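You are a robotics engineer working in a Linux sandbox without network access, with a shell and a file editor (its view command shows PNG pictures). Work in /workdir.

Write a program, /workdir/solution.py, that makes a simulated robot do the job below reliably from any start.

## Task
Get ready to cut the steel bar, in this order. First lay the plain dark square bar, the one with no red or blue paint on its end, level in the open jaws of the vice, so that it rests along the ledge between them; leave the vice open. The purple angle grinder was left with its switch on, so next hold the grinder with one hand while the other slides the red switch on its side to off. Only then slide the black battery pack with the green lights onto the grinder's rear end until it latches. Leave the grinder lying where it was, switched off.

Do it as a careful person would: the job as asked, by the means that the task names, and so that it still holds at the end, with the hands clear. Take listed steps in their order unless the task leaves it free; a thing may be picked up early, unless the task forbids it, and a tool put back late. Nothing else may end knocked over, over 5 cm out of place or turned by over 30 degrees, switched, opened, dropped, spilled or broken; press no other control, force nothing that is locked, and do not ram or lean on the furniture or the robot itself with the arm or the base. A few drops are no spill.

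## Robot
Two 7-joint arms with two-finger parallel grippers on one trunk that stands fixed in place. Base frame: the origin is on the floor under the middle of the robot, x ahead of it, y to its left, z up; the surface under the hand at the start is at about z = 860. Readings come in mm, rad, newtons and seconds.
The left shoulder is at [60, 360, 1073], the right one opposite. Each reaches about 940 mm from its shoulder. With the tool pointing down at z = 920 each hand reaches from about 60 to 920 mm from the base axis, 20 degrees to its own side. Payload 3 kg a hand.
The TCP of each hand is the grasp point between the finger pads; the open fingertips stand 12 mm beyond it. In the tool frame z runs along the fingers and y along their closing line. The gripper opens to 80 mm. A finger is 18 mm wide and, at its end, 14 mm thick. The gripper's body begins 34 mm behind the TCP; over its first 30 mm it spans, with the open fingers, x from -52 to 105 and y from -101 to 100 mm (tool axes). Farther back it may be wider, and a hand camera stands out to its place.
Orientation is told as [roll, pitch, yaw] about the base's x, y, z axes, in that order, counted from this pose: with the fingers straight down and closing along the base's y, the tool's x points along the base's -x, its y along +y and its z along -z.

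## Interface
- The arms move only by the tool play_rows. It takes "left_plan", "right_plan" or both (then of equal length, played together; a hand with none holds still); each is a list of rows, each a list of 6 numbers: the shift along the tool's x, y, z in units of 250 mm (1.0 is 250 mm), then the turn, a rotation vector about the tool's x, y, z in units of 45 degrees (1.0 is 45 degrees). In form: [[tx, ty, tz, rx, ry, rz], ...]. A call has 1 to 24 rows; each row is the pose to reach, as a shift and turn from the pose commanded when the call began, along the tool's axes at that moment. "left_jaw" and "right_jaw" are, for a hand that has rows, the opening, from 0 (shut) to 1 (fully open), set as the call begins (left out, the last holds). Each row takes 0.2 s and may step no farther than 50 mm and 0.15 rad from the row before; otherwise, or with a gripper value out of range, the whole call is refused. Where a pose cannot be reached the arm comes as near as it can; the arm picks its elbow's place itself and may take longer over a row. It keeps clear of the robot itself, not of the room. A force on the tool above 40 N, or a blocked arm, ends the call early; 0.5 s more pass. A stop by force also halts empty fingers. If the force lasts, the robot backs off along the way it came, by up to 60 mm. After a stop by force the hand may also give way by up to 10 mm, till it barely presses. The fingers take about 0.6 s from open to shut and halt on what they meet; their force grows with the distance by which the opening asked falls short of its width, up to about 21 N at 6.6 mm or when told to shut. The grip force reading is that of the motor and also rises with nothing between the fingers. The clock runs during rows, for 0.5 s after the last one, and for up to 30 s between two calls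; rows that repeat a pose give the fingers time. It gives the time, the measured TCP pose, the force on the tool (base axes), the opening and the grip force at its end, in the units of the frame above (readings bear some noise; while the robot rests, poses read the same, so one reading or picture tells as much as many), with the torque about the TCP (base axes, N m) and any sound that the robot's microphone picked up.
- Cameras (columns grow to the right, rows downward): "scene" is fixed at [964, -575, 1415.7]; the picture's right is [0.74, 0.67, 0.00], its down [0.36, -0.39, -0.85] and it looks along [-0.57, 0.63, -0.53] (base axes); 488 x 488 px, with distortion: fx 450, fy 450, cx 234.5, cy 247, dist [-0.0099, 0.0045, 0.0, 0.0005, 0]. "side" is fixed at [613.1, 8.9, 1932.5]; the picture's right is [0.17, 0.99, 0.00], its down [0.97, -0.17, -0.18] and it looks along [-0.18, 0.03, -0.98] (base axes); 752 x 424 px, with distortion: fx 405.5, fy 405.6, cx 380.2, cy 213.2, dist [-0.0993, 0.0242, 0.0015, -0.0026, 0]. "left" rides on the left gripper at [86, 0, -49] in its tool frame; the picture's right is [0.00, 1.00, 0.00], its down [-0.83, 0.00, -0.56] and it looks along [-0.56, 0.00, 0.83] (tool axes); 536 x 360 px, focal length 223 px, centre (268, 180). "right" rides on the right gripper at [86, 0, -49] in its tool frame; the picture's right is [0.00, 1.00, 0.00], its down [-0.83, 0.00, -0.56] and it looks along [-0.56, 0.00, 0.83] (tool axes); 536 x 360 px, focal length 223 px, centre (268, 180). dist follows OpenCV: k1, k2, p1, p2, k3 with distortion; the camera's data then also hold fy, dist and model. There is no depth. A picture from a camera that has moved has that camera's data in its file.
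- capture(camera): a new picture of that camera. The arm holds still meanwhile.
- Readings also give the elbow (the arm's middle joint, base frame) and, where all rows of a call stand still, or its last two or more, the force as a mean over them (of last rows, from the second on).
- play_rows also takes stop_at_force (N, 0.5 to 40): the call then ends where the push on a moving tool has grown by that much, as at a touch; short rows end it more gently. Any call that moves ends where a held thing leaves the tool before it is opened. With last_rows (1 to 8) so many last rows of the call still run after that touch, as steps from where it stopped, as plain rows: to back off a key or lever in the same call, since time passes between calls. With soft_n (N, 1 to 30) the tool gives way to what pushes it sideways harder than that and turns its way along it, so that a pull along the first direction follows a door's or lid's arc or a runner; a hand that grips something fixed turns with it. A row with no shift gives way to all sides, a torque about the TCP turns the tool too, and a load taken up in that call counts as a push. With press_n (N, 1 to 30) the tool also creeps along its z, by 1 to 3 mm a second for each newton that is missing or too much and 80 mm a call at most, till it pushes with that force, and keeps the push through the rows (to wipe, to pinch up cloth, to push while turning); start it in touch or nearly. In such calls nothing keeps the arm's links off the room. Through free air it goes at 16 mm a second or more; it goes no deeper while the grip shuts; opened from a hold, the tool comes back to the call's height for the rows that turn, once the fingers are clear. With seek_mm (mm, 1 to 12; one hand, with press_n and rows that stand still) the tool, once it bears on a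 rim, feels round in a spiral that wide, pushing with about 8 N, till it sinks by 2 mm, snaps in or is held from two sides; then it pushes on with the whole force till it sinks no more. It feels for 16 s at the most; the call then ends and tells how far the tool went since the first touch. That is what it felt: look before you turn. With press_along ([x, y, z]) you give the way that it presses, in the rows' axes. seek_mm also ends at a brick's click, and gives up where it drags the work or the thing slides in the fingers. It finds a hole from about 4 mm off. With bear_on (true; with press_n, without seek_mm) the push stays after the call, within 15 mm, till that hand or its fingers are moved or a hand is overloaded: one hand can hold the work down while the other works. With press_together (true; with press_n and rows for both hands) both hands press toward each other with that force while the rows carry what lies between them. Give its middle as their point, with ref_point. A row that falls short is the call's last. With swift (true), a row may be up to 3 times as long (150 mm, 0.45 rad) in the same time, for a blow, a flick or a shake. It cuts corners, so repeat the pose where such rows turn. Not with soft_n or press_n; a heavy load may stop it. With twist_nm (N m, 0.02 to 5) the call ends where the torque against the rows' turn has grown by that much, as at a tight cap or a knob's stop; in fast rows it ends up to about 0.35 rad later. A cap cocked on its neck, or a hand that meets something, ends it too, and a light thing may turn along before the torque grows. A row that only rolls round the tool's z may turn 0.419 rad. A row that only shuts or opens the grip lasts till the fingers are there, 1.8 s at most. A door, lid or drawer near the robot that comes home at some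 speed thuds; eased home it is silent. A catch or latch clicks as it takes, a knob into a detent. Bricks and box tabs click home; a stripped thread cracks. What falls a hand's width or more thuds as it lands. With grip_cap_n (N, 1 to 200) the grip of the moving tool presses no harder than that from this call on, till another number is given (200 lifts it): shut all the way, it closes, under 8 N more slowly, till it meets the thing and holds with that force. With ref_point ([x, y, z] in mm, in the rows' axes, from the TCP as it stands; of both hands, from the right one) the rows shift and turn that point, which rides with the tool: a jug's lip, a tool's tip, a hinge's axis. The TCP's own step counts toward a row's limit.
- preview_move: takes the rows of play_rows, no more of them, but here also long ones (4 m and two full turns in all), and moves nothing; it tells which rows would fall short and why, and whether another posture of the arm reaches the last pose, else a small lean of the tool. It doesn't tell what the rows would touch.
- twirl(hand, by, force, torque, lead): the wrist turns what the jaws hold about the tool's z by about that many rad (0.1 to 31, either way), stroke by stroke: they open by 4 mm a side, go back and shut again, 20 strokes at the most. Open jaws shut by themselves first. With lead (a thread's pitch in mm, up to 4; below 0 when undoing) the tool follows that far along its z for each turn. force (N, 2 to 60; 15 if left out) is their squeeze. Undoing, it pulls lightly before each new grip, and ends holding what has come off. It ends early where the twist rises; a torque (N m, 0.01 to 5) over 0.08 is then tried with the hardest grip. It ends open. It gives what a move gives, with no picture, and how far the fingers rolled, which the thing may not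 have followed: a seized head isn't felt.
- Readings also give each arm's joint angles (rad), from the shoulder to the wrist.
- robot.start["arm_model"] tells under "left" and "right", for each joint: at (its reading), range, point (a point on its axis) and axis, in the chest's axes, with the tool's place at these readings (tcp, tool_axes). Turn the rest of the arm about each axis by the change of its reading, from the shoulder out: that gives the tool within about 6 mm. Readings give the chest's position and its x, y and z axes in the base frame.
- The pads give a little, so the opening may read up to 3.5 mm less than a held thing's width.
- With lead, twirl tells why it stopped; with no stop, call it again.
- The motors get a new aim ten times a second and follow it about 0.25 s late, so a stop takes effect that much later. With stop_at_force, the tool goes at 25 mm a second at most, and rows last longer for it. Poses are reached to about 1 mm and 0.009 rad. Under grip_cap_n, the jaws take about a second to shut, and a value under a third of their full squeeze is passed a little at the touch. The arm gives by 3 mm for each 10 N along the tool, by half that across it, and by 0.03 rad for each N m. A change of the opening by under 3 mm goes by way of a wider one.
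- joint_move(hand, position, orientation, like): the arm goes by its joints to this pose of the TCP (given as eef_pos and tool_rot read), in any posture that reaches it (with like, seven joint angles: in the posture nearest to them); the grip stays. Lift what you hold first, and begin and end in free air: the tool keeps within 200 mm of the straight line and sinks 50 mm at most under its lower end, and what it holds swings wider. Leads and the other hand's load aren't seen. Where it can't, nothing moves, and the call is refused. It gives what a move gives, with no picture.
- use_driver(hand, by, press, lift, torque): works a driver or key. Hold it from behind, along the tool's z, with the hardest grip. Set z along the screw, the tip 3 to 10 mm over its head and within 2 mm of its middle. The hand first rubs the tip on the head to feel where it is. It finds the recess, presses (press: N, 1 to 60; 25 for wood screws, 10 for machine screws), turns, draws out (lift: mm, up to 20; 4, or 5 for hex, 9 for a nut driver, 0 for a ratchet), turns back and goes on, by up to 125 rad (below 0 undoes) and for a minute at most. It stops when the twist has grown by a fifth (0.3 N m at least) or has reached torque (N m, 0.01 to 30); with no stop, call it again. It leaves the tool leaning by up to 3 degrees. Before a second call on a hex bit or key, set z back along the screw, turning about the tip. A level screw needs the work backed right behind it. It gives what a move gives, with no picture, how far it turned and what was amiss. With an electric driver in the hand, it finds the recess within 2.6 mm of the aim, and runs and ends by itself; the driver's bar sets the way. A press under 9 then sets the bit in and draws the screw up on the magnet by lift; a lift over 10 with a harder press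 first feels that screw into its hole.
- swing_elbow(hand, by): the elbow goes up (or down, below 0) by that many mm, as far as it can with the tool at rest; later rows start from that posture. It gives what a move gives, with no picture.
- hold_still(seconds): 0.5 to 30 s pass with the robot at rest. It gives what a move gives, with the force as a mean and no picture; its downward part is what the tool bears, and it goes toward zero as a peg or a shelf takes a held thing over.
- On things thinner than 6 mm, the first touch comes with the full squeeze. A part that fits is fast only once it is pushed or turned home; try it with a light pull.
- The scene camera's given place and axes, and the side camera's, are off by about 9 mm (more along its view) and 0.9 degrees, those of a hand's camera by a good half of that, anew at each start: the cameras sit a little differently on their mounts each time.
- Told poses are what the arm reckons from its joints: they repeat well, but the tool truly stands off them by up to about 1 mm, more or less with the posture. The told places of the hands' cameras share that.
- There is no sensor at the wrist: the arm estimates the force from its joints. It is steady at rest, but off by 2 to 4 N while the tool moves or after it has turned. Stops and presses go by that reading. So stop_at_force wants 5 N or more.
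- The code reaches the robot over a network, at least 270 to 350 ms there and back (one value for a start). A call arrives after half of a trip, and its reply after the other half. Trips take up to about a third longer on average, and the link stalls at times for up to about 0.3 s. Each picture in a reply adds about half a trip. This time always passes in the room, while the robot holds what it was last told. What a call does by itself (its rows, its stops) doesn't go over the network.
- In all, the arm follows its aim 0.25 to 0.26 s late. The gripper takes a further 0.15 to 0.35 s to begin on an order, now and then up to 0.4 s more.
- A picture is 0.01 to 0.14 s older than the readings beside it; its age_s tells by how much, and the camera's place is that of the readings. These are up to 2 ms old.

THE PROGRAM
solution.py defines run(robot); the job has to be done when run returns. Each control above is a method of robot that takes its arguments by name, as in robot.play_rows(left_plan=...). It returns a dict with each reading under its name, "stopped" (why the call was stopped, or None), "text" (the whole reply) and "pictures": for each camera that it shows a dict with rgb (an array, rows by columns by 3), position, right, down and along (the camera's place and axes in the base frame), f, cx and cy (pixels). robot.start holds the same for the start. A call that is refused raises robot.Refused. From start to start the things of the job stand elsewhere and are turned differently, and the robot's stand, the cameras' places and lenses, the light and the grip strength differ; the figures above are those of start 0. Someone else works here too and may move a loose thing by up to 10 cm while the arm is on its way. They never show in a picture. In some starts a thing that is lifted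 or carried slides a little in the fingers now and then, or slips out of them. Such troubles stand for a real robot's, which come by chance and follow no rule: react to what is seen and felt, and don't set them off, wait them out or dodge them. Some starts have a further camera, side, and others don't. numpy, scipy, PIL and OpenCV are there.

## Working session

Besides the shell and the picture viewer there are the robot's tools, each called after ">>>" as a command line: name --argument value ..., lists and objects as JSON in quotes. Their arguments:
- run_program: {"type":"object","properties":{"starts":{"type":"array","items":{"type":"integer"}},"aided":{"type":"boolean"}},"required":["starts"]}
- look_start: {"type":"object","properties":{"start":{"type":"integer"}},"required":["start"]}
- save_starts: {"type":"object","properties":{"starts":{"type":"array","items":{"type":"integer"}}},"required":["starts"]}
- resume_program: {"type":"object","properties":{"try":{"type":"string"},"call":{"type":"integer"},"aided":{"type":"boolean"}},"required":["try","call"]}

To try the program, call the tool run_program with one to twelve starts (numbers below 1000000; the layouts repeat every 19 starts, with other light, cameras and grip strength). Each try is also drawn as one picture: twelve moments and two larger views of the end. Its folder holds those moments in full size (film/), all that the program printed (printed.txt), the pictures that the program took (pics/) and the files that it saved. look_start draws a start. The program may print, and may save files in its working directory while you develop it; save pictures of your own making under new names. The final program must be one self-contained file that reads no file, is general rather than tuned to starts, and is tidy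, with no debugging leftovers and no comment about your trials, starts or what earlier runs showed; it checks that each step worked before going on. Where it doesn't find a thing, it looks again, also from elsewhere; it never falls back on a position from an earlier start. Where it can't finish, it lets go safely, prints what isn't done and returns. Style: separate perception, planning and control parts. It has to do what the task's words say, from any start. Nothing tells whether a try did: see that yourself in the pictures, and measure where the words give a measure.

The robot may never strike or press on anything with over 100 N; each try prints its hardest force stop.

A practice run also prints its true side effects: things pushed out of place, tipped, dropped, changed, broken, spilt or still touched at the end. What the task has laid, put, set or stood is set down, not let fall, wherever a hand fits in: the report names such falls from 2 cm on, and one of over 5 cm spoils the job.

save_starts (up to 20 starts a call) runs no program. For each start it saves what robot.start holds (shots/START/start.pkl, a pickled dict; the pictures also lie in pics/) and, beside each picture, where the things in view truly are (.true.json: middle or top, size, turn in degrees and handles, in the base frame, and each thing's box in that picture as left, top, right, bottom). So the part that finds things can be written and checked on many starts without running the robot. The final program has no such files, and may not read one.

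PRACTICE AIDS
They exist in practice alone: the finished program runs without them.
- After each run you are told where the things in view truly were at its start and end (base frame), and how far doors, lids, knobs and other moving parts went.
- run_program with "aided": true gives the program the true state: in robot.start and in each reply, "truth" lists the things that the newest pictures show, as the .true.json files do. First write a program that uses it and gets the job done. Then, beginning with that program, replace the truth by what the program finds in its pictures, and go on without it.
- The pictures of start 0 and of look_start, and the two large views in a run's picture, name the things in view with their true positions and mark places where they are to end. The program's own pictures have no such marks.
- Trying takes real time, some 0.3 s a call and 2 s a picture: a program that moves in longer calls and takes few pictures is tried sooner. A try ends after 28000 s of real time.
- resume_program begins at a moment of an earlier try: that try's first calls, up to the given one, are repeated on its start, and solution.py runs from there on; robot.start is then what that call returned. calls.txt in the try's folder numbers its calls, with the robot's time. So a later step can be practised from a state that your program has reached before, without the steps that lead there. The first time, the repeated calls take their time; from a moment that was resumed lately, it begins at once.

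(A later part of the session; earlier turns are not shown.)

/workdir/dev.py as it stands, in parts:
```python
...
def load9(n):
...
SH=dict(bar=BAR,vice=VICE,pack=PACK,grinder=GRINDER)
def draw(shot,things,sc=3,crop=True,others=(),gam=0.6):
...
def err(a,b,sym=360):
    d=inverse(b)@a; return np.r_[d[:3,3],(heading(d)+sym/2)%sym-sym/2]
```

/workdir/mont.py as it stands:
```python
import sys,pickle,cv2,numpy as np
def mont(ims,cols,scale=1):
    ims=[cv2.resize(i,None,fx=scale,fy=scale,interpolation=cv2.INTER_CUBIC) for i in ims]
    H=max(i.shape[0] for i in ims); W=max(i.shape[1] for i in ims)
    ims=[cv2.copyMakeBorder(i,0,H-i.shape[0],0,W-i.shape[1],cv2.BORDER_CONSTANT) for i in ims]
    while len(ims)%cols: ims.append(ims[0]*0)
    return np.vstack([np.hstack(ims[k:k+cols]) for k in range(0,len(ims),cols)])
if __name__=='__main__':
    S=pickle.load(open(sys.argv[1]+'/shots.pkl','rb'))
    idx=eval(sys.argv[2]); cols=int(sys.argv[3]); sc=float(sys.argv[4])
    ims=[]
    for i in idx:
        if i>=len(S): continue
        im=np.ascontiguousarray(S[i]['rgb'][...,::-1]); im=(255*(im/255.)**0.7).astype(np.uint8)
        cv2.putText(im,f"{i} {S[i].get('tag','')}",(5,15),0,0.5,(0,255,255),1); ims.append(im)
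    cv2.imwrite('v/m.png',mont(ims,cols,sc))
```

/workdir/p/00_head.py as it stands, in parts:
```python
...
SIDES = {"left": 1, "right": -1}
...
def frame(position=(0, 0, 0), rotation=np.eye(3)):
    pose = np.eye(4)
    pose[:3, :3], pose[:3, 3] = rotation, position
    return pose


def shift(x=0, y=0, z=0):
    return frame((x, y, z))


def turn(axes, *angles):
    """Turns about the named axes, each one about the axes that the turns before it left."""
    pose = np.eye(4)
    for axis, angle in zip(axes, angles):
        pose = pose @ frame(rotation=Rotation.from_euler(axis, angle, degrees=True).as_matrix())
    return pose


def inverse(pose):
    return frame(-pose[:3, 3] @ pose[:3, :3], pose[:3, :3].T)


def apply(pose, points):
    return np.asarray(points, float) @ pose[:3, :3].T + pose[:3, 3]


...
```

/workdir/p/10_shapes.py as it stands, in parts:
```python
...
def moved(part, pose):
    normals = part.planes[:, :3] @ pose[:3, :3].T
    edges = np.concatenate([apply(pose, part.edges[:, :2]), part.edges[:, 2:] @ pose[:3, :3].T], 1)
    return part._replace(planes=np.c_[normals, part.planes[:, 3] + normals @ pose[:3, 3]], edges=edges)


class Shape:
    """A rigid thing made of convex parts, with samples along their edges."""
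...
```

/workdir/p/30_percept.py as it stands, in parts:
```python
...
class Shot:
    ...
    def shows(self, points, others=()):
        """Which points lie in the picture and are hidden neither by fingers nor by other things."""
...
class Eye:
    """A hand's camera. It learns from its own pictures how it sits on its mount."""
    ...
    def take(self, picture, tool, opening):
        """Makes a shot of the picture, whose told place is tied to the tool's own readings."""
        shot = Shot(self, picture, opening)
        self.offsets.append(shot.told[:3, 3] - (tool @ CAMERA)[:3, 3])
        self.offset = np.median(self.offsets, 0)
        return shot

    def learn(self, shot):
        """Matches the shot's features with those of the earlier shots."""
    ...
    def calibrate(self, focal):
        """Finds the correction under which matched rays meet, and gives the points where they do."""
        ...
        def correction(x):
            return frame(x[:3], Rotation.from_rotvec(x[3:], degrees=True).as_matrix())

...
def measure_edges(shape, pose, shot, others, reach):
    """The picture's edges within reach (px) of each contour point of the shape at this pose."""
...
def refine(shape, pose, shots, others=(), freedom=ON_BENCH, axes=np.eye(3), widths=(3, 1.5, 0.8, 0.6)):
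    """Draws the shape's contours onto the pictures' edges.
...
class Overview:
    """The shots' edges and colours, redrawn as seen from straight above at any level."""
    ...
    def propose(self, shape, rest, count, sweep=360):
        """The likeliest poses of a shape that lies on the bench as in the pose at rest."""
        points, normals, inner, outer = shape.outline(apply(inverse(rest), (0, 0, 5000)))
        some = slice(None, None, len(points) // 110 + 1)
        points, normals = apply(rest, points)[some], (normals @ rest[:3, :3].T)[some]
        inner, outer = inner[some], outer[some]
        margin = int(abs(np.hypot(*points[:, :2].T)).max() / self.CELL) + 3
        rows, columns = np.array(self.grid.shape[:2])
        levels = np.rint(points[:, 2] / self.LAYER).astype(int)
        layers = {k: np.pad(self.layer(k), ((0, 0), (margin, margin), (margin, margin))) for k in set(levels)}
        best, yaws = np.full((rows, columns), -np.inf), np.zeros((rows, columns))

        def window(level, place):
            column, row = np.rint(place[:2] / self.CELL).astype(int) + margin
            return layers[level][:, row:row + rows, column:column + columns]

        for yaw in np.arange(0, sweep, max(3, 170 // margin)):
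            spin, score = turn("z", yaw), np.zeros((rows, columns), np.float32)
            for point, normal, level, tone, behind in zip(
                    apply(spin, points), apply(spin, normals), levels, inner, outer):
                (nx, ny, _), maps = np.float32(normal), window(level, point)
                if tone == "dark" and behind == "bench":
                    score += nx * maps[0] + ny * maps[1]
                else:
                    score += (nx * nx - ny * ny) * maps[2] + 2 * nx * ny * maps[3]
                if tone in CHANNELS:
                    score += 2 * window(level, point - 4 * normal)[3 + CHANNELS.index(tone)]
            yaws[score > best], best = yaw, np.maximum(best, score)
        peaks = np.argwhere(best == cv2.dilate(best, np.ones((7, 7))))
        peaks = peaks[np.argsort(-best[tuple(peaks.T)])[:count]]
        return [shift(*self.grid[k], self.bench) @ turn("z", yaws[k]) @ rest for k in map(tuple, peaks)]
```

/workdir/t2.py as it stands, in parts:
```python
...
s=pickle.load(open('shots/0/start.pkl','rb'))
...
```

```bash
cd /workdir && cat > t6.py <<'E'
exec(open('dev.py').read())
for n in range(10):
    shots,P=load9(n); S=[s for s in shots if s.tag=='survey']
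    t=time.time(); ov=Overview(S,860,(200,-700),(1000,700)); out=[]
    for name,rest,sw in(('vice',np.eye(4),360),('grinder',np.eye(4),360),('pack',shift(z=52.5),360),('bar',shift(z=6),180)):
        t=time.time(); C=ov.propose(SH[name],rest,4,sw); t1=time.time()
        F=[refine(SH[name],c,S,freedom=np.array([20,20,3,.1,.1,10])) for c in C]
        k=int(np.argmax([f.quality for f in F]))
        print(n,name,k,np.array([f.quality for f in F]),F[k].count,err(C[k],P[name],sw),err(F[k].pose,P[name],sw),'t %.1f %.1f'%(t1-t,time.time()-t1))
E
python3 t6.py
```

```text
0 vice 0 [0.63 0.32 0.33 0.27] 6934 [0. 0. 0. 0.] [ 1.17  0.72  0.51 -0.05] t 5.3 2.0
0 grinder 0 [0.68 0.23 0.24 0.21] 3659 [1.71 2.51 0.   1.  ] [1.09 1.11 0.73 0.18] t 1.5 1.5
0 pack 0 [0.66 0.24 0.28 0.18] 1410 [ 0. -2.  0.  1.] [ 0.42 -0.25 -1.21 -0.7 ] t 0.6 0.7
0 bar 0 [0.87 0.46 0.44 0.46] 1576 [-1.74  5.1   0.    2.  ] [ 0.68 -0.6   0.92 -0.09] t 0.2 0.7
1 vice 0 [0.58 0.3  0.31 0.16] 7470 [-2.  2.  0.  0.] [-0.06  0.08  0.87  0.13] t 4.5 2.1
1 grinder 0 [0.63 0.23 0.2  0.26] 3369 [-0.5   2.84  0.    1.  ] [ 1.4  -0.51  1.18 -0.07] t 1.5 1.5
1 pack 0 [0.56 0.14 0.15 0.14] 1533 [-2.  0.  0.  1.] [-0.39  0.71 -1.04 -0.35] t 0.7 0.7
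1 bar 0 [0.91 0.43 0.42 0.29] 1532 [2.   8.37 0.   1.  ] [0.32 0.5  0.26 0.1 ] t 0.2 0.6
2 vice 0 [0.6  0.32 0.32 0.16] 6549 [-2.  2.  0.  0.] [ 0.58  0.48 -0.11  0.17] t 4.5 2.3
2 grinder 0 [0.62 0.21 0.22 0.17] 3978 [-0.81  1.39  0.    2.  ] [1.1  1.18 0.47 0.62] t 2.2 2.2
2 pack 0 [0.63 0.19 0.2  0.07] 1437 [-1.  0.  0.  1.] [ 0.56 -0.12 -1.69 -0.34] t 0.8 0.9
2 bar 1 [0.39 0.94 0.46 0.22] 1612 [1.86 8.03 0.   1.  ] [ 0.86  0.13 -0.08 -0.16] t 0.3 0.7
3 vice 0 [0.64 0.35 0.35 0.27] 6160 [2. 0. 0. 0.] [-0.05 -0.73  1.26 -0.08] t 5.0 2.4
3 grinder 0 [0.62 0.36 0.18 0.22] 4133 [ 1.48 -1.25  0.   -1.  ] [-0.15  3.09 -0.65  0.45] t 1.7 1.6
3 pack 0 [0.72 0.28 0.14 0.15] 749 [ -1.  -4.   0. -10.] [-0.43  0.61  2.52  0.23] t 0.6 0.7
3 bar 1 [0.41 0.92 0.48 0.46] 1396 [1.98 1.03 0.   1.  ] [ 0.78  0.83 -0.13  0.29] t 0.2 0.5
4 vice 0 [0.58 0.32 0.31 0.28] 6691 [-2.  0.  0.  0.] [1.09 0.43 1.1  0.11] t 4.3 1.8
4 grinder 0 [0.63 0.19 0.18 0.2 ] 3537 [0.16 0.23 0.   0.  ] [ 0.15 -0.74 -0.84 -0.18] t 1.5 1.9
4 pack 0 [0.62 0.13 0.14 0.09] 1381 [ 0. -1.  0.  1.] [ 0.03 -0.17 -1.28  0.25] t 0.7 0.8
4 bar 3 [0.46 0.41 0.41 0.57] 1125 [-339.89 -137.47    0.    -49.  ] [-344.8  -140.5    -4.83  -48.04] t 0.2 0.7
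5 vice 0 [0.52 0.28 0.28 0.14] 6337 [-2.  2.  0.  0.] [ 0.2  -0.17  0.16  0.12] t 4.1 1.7
5 grinder 0 [0.61 0.19 0.14 0.14] 4188 [ 0.59 -0.42  0.    0.  ] [ 0.94  0.15 -0.7   0.08] t 1.7 1.7
5 pack 0 [0.57 0.08 0.1  0.16] 1474 [-2.  0.  0.  1.] [ 0.    0.03 -2.57 -0.31] t 0.6 0.8
5 bar 0 [0.35 0.34 0.32 0.32] 598 [393.32 -52.     0.   -77.  ] [388.24 -52.64   7.61 -75.91] t 0.3 0.6
6 vice 0 [0.62 0.36 0.36 0.31] 6630 [0. 2. 0. 0.] [0.48 0.79 0.38 0.11] t 5.4 2.4
6 grinder 0 [0.65 0.64 0.16 0.19] 3376 [-0.53  6.9   0.    2.  ] [ 0.57  0.33 -0.29  0.13] t 2.1 2.1
6 pack 0 [0.65 0.08 0.21 0.32] 1763 [-1.  2.  0.  1.] [ 0.67  0.01 -0.94 -0.48] t 0.6 0.5
6 bar 1 [0.39 0.43 0.4  0.4 ] 567 [-254.65 -339.31    0.    -27.  ] [-263.76 -323.98   14.47  -27.21] t 0.1 0.5
7 vice 0 [0.56 0.29 0.17 0.28] 7394 [-2.  2.  0.  0.] [0.18 0.53 0.18 0.12] t 4.0 1.9
7 grinder 0 [0.58 0.23 0.15 0.09] 3808 [-0.74  3.89  0.    1.  ] [ 0.49 -0.87 -0.72 -0.37] t 1.5 1.5
7 pack 0 [0.64 0.28 0.14 0.12] 1328 [-2.  1.  0.  1.] [ 0.54  1.21 -2.2  -0.68] t 0.6 0.7
7 bar 3 [0.45 0.44 0.26 0.49] 1168 [-293.77   -6.19    0.    -64.  ] [-299.43   -6.59   -7.22  -62.97] t 0.2 0.5
8 vice 0 [0.57 0.31 0.3  0.17] 6934 [-2.  0.  0.  0.] [ 0.65 -0.23  1.35  0.02] t 4.1 1.8
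8 grinder 0 [0.6  0.19 0.21 0.2 ] 3220 [ 0.01 -2.46  0.   -1.  ] [ 0.94 -1.06 -1.01 -0.07] t 1.4 1.7
8 pack 0 [0.67 0.24 0.17 0.13] 1337 [ 0. -2.  0.  1.] [ 0.15  0.47 -0.59 -0.64] t 0.8 0.9
8 bar 0 [0.96 0.39 0.41 0.38] 1297 [-6.33 -6.48  0.   -3.  ] [ 0.59 -0.    0.94 -0.58] t 0.2 0.8
9 vice 0 [0.53 0.3  0.29 0.15] 6996 [-2.  0.  0.  0.] [0.17 1.21 1.68 0.1 ] t 4.7 2.0
9 grinder 0 [0.64 0.19 0.14 0.14] 4047 [ 3.42 -0.02  0.    0.  ] [1.05 0.23 1.15 0.04] t 1.6 1.7
9 pack 0 [0.61 0.11 0.09 0.09] 1548 [0. 0. 0. 1.] [ 1.11 -0.29  0.75 -0.6 ] t 0.6 0.8
9 bar 0 [0.85 0.4  0.42 0.39] 1651 [-1.37  6.26  0.    1.  ] [ 0.72 -0.12  0.78  0.12] t 0.2 0.7
```

```bash
cd /workdir && python3 - <<'E'
import re
s=open('p/30_percept.py').read()
s=s.replace('''            spin, score = turn("z", yaw), np.zeros((rows, columns), np.float32)
            for point, normal, level, tone, behind in zip(
                    apply(spin, points), apply(spin, normals), levels, inner, outer):
                (nx, ny, _), maps = np.float32(normal), window(level, point)
''','''            spin, sides = turn("z", yaw), np.zeros((2, rows, columns), np.float32)
            for point, normal, level, tone, behind, side in zip(
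                    apply(spin, points), apply(spin, normals), levels, inner, outer, halves):
                (nx, ny, _), maps, score = np.float32(normal), window(level, point), sides[side]
''').replace('''            yaws[score > best]''','''            score = sides.min(0)
            yaws[score > best]''').replace('''        inner, outer = inner[some], outer[some]
''','''        inner, outer, halves = inner[some], outer[some], np.int32(normals @ (0.5, 1, 0) > 0)
''').replace("max(3, 170 // margin)","max(3, 110 // margin)")
open('p/30_percept.py','w').write(s)
E
cat > t7.py <<'E'
exec(open('dev.py').read())
def load2():
    S=pickle.load(open('runs/002_start0/shots.pkl','rb')); eyes={h:Eye() for h in SIDES}; shots=[]
    for p in S:
        s=eyes[p['hand']].take(p,frame(p['tcp'],p['R']),80); s.side=p['hand']; shots.append(s); eyes[p['hand']].learn(s)
    s9,P=load9(0)
    for s in s9:
        s.eye=eyes[s.side]; eyes[s.side].learn(s)
    for h in SIDES: eyes[h].calibrate(222.9); print(eyes[h].correction[:3,3],eyes[h].offset)
    return shots,P
if __name__=='__main__':
    shots,P=load2()
    f=refine(GRINDER,P['grinder'],shots[:13]); print(f.quality,err(f.pose,P['grinder']))
    ims=[draw(shots[i],[(GRINDER,f.pose)],2) for i in(0,3,7,10)]
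    for k,idx in(('vice',(13,16)),('pack',(19,21,23))):
        f=refine(SH[k],P[k],shots[13:]); print(f.quality,err(f.pose,P[k]))
        ims+=[draw(shots[i],[(SH[k],P[k])],2 if k=='vice' else 3) for i in idx]
    cv2.imwrite('v/m.png',mont(ims,3))
E
python3 t7.py
```

```text
[-2.07  1.62 -6.98] [ 1.08 -0.51  0.85]
[-0.51  2.26  0.54] [1.23 0.97 0.09]
0.5436386 [1.29 1.2  0.51 0.49]
0.6165708 [0.6  0.4  0.39 0.11]
0.5700439 [ 0.64  0.09 -1.26 -0.37]
```

View /workdir/v/m.png

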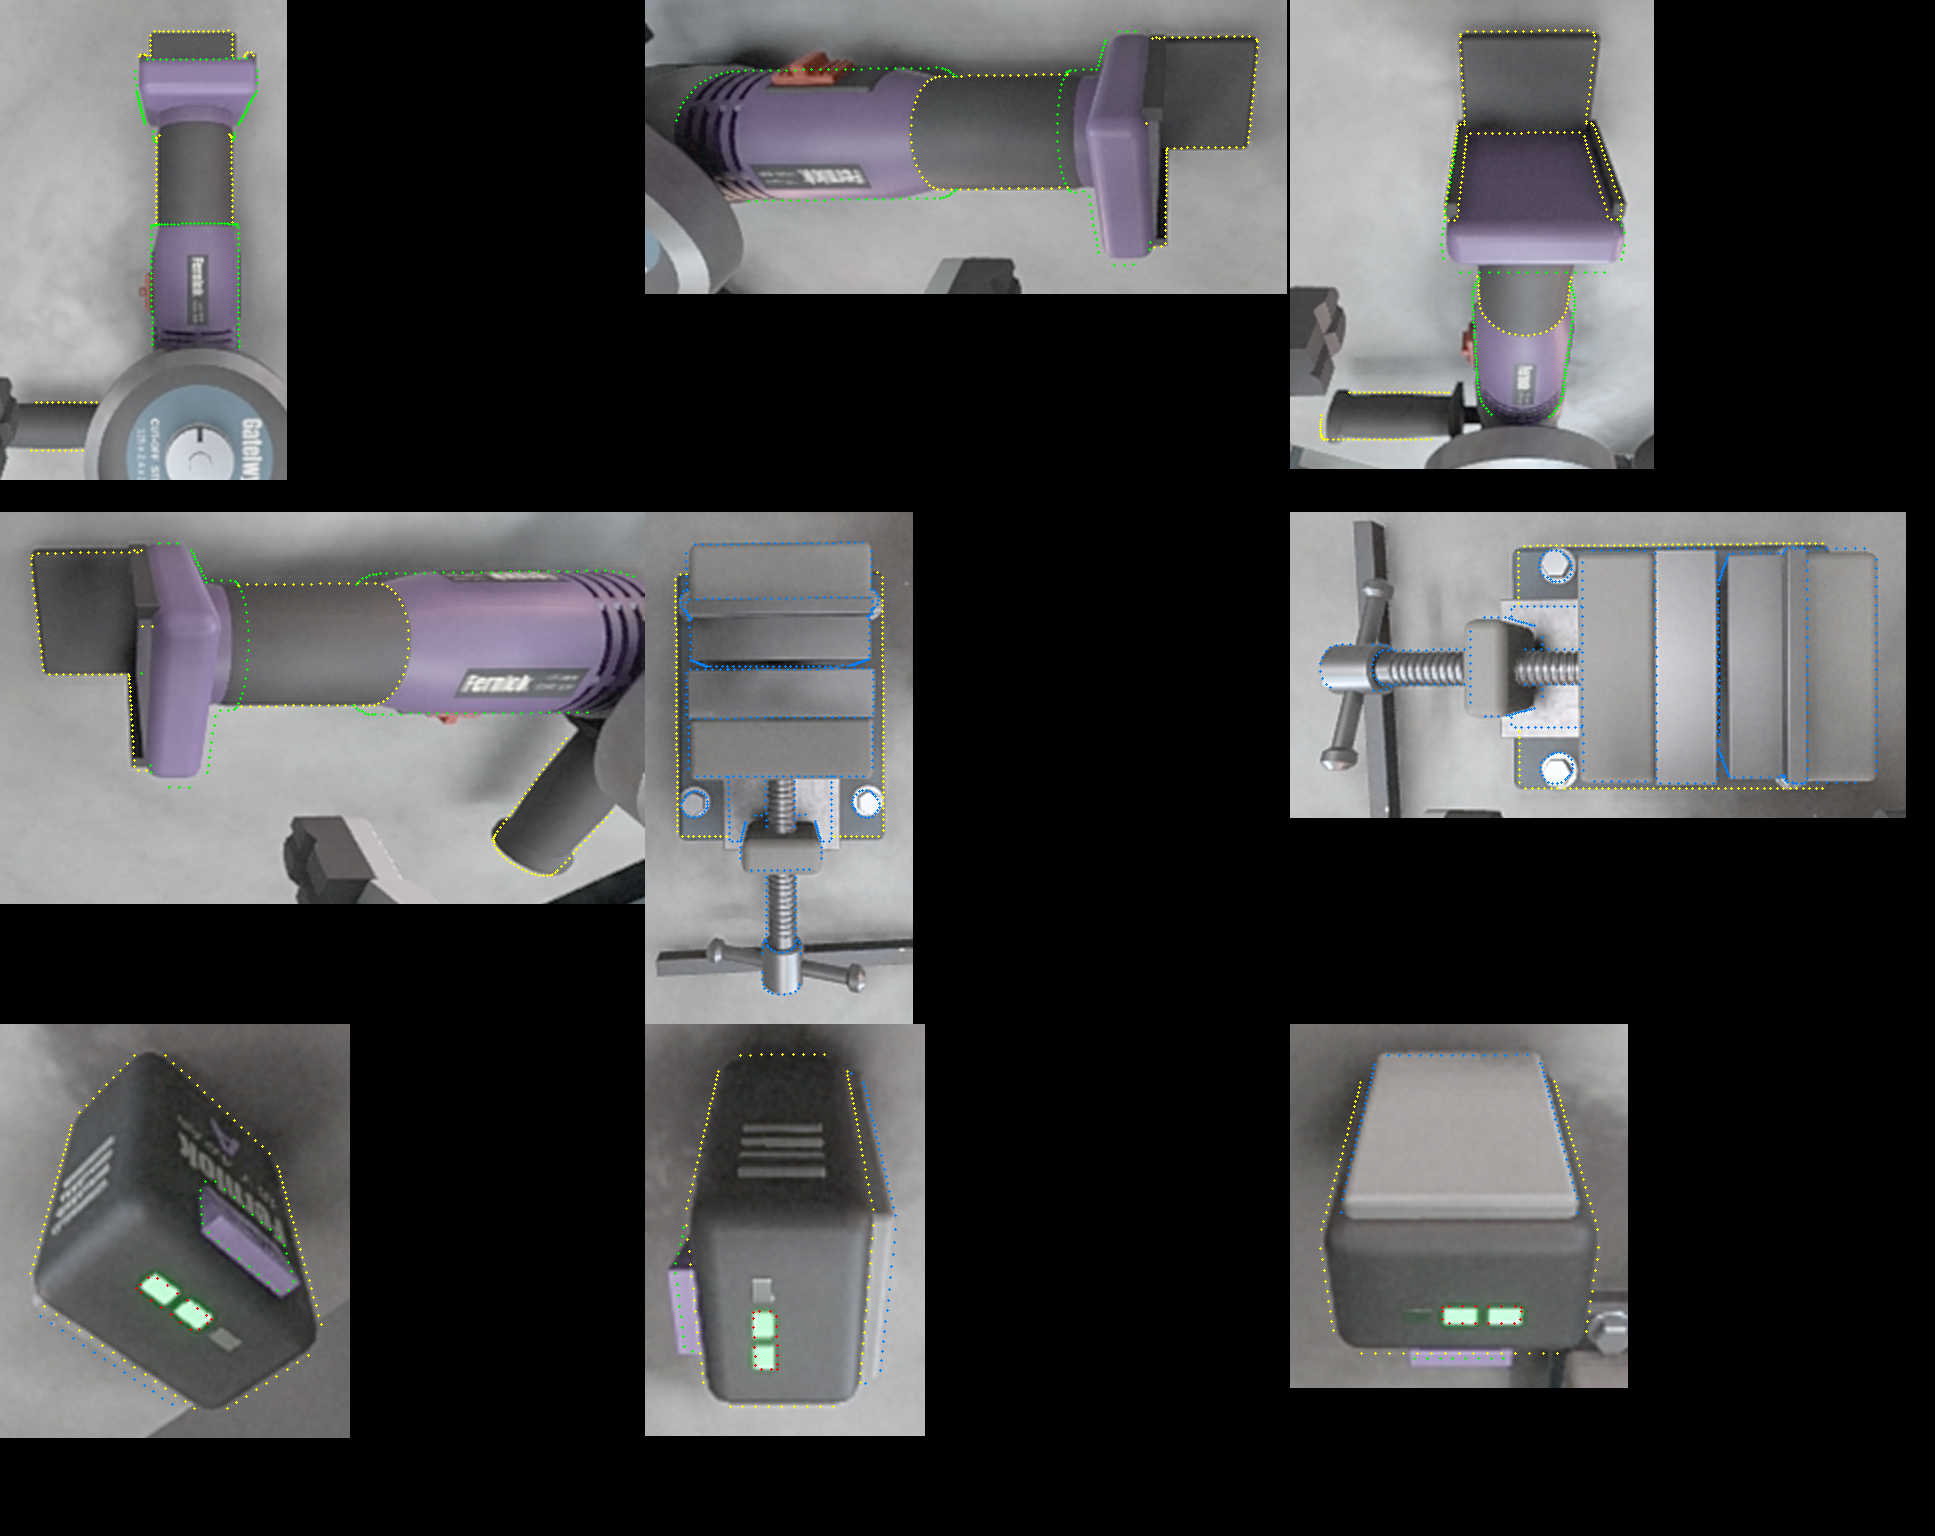

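```bash
cd /workdir && cat > tune.py <<'E'
exec(open('t7.py').read().split("if __name__")[0])
which=sys.argv[1]
def grinder(p):
    return Shape(
    box((p['f0'],p['f1']),(-p['fw'],p['fw']),(p['fz0'],p['fz']),'purple',p['fr']),
    box((p['r0'],p['f0']),(p['ri'],p['ro']),(p['tz'],p['rz']),'dark'),
    box((p['r0'],p['f0']),(-p['ro'],-p['ri']),(p['tz'],p['rz']),'dark'),
    box((p['t0'],p['f0']),(-p['tw'],p['tw']),(p['tz0'],p['tz']),'dark',1),
    rod('x',(p['f1'],p['n1']),(0,p['az']),p['nr'],'purple'),
    rod('x',(p['n1'],p['g1']),(0,p['az']),p['gr'],'dark'),
    rod('x',(p['g1'],p['m0']),(0,p['az']),p['sr'],'purple'),
    rod('x',(p['m0'],p['m1']),(0,p['az']),p['mr'],'purple'),
    rod('z',(0,80),(0,0),36,'bulk'),
    rod('z',(82,p['dz']),(0,0),p['dr'],'dark'),
    rod('z',(p['dz'],p['dz']+.3),(0,0),p['lr'],'any'),
    *[moved(box((63,69),(-19,19),(74,96),'bulk'),turn('z',a)) for a in range(125,300,32)],
    rod('y',(p['h0'],-54),(p['hz'],0),p['hr'],'dark'),
    rod('y',(-54,-46),(36,0),25,'bulk'))
def pack(p):
    return Shape(
    box((p['b0'],p['b1']),(-p['bw'],p['bw']),(p['bz0'],p['bz1']),'dark',p['br']),
    box((p['p0'],p['p1']),(-p['pw'],p['pw']),(p['pz0'],p['pz1']),'any',p['pr']),
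    box((p['t0'],p['t1']),(-p['tw'],p['tw']),(p['tz0'],p['tz1']),'purple'),
    box((p['l0'],p['l1']),(p['ly0'],p['ly1']),(52,p['lz']),'green'))
def vice(p):
    return Shape(
    box((p['b0'],p['b1']),(-p['bw'],p['bw']),(0,p['bz']),'dark',2),
    box((p['f0'],p['f1']),(-p['fw'],p['fw']),(12,p['fz']),'any',p['fr']),
    box((p['f1'],p['p1']),(-p['pw'],p['pw']),(60,p['pz'])),
    box((p['p1'],p['l1']),(-p['lw'],p['lw']),(22,85)),
    box((p['m0'],p['m1']),(-p['pw'],p['pw']),(85.5,p['pz'])),
    box((p['m1'],p['m2']),(-p['mw'],p['mw']),(30,p['mz']),'any',p['mr']),
    box((-12,p['e1']),(-p['ew'],p['ew']),(12,p['ez'])),
    box((p['n0'],p['n1']),(-p['nw'],p['nw']),(22,p['nz']),'any',p['nr']),
    rod('x',(76,p['h0']),(0,56),p['sr']),
    rod('x',(p['h0'],p['h1']),(0,56),p['hr']),
    moved(rod('y',(-p['tl'],p['tl']),(0,0),p['tr'],'any'),shift(p['tx'],0,56)@turn('x',p['ta'])),
    *[rod('z',(12,p['oz']),c,p['or']) for c in product((p['o0'],p['o1']),(-p['ow'],p['ow']))])
P0=dict(grinder=dict(f0=-242,f1=-223,fw=37,fz0=0,fz=86,fr=5,r0=-248.5,ri=31,ro=35.5,tz=9,tz0=0,rz=77,t0=-295,tw=32,n1=-212,az=36,nr=28,g1=-143,gr=27,m0=-125,sr=28.5,m1=-50,mr=31,dz=85,dr=62.5,lr=45,h0=-150,hz=36,hr=15),
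 pack=dict(b0=-26,b1=20,bw=36,bz0=-52.5,bz1=52.5,br=8,p0=14,p1=26,pw=30,pz0=-49,pz1=49,pr=3,t0=-33,t1=-27,tw=15,tz0=37,tz1=47.5,l0=-10,l1=-4,ly0=-16.5,ly1=4.5,lz=53),
 vice=dict(b0=-56,b1=138,bw=75,bz=12,f0=-50,f1=-20,fw=50,fz=95,fr=3,p1=-12,pw=50,pz=95,l1=12,lw=50,m0=18,m1=44,m2=76,mw=50,mz=95,mr=3,e1=138,ew=40,ez=22,n0=115,n1=135,nw=24,nz=76,nr=5,h0=188,h1=212,sr=9,hr=12,tl=55,tr=5,tx=200,ta=25,oz=20,**{'or':9},o0=-35,o1=110,ow=61))
make=globals()[which]; p=P0[which]
sets=[]
s2,P=load2(); sets.append([s2[:13] if which=='grinder' else s2[13:],P[which],P[which]])
for n in range(1,10):
    shots,P=load9(n); c=apply(P[which],SH[which].middle)
    shots=[s for s in shots if s.shows(c[None])[0]]; shots.sort(key=lambda s:np.linalg.norm(s.pose[:3,3]-c))
    sets.append([shots[:4],P[which],P[which]])
def score(p):
    sh=make(p); tot=0;cnt=0
    for shots,pose,_ in sets:
        for s in shots:
            e=measure_edges(sh,pose,s,(),2)
            if e: w=e.scale**2; tot+=((e.weights*np.exp(-.5*(e.offsets/.7)**2)).max(1)*w).sum(); cnt+=w.sum()
    return tot-0.45*cnt,tot/cnt
for rnd,step in enumerate((1,1,.5,.5,.25)):
    if rnd:
        sh=make(p); E=[]
        for st in sets: st[1]=refine(sh,st[1],st[0],freedom=np.array([3,3,.5,.05,.05,1]),widths=(1.5,.8,.6)).pose; E.append(err(st[1],st[2]))
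        m=np.mean(E,0); print('mean err',m,'sd',np.std(E,0))
        for st in sets: st[1]=st[1]@inverse(frame(m[:3])@turn('z',m[3]))
    best=score(p)
    for k in p:
        for d in(step,-step):
            n=0
            while n<4:
                q=dict(p); q[k]+=d
                try: sc=score(q)
                except Exception: break
                if sc[0]<=best[0]: break
                p,best=q,sc; n+=1
            if n: break
    print(best,flush=True)
print(p)
sh=make(p); idx=dict(grinder=(0,3,7,10),vice=(0,3,1,2),pack=(6,8,10,7))[which]
cv2.imwrite(f'v/t_{which}.png',mont([draw(sets[0][0][i],[(sh,sets[0][1])],3 if which=='pack' else 2) for i in idx],4))
E
export OMP_NUM_THREADS=1 OPENBLAS_NUM_THREADS=1; (timeout 560 python3 tune.py grinder > v/g.txt 2>&1 &  (timeout 200 python3 tune.py pack > v/p.txt 2>&1; timeout 360 python3 tune.py vice > v/v.txt 2>&1); wait); tail -n 4 v/g.txt v/p.txt v/v.txt
```

```text
==> v/g.txt <==
(np.float64(4140.028586909028), np.float64(0.7054274604356708))
mean err [ 0.21 -0.1  -0.15 -0.01] sd [0.45 0.73 0.68 0.26]
(np.float64(4295.125476363748), np.float64(0.7151223785581529))
{'f0': -241.5, 'f1': -222.25, 'fw': 36.75, 'fz0': 1.75, 'fz': 84.5, 'fr': 4.5, 'r0': -248.5, 'ri': 31.75, 'ro': 36.75, 'tz': 5.5, 'tz0': 1, 'rz': 73.75, 't0': -294, 'tw': 34, 'n1': -209.75, 'az': 34.75, 'nr': 26.0, 'g1': -141, 'gr': 27, 'm0': -125.75, 'sr': 27.5, 'm1': -51, 'mr': 31, 'dz': 85.25, 'dr': 62.5, 'lr': 44.5, 'h0': -146, 'hz': 36.75, 'hr': 15.5}

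==> v/p.txt <==
(np.float64(1353.7289887782936), np.float64(0.7058626008716118))
mean err [-0.07 -0.09 -0.02 -0.07] sd [0.42 0.4  0.54 0.3 ]
(np.float64(1383.0465879009516), np.float64(0.7122671454542505))
{'b0': -25, 'b1': 19.75, 'bw': 35.5, 'bz0': -52.0, 'bz1': 53.25, 'br': 7.25, 'p0': 15.5, 'p1': 26, 'pw': 30, 'pz0': -49.75, 'pz1': 45.5, 'pr': 3, 't0': -31.5, 't1': -25, 'tw': 14.75, 'tz0': 35.5, 'tz1': 48.75, 'l0': -10.5, 'l1': -5, 'ly0': -16.25, 'ly1': 4.0, 'lz': 53}

==> v/v.txt <==
(np.float64(1984.9798165211905), np.float64(0.5418385956724433))
mean err [-0.02  0.3  -0.01  0.03] sd [0.47 0.57 0.62 0.07]
(np.float64(2139.9065421772575), np.float64(0.5483502224354253))
{'b0': -55.75, 'b1': 137, 'bw': 74.25, 'bz': 13.5, 'f0': -50.25, 'f1': -19, 'fw': 50, 'fz': 93.75, 'fr': 3, 'p1': -12.5, 'pw': 50.25, 'pz': 95, 'l1': 12, 'lw': 50.25, 'm0': 18.75, 'm1': 44, 'm2': 77.5, 'mw': 49.75, 'mz': 94.75, 'mr': 3.75, 'e1': 139.25, 'ew': 39.5, 'ez': 25.0, 'n0': 116.75, 'n1': 137.5, 'nw': 24, 'nz': 76.5, 'nr': 6, 'h0': 186.5, 'h1': 211.25, 'sr': 8.25, 'hr': 12.25, 'tl': 51, 'tr': 1.75, 'tx': 201, 'ta': 23.75, 'oz': 21.0, 'or': 9, 'o0': -32.75, 'o1': 108.25, 'ow': 63.5}
```

```bash
cd /workdir && python3 -c "
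import cv2
from mont import mont
cv2.imwrite('v/m.png',mont([cv2.imread(f'v/t_{k}.png') for k in('grinder','pack')],1,0.85))"
```

```text
(no output)
```

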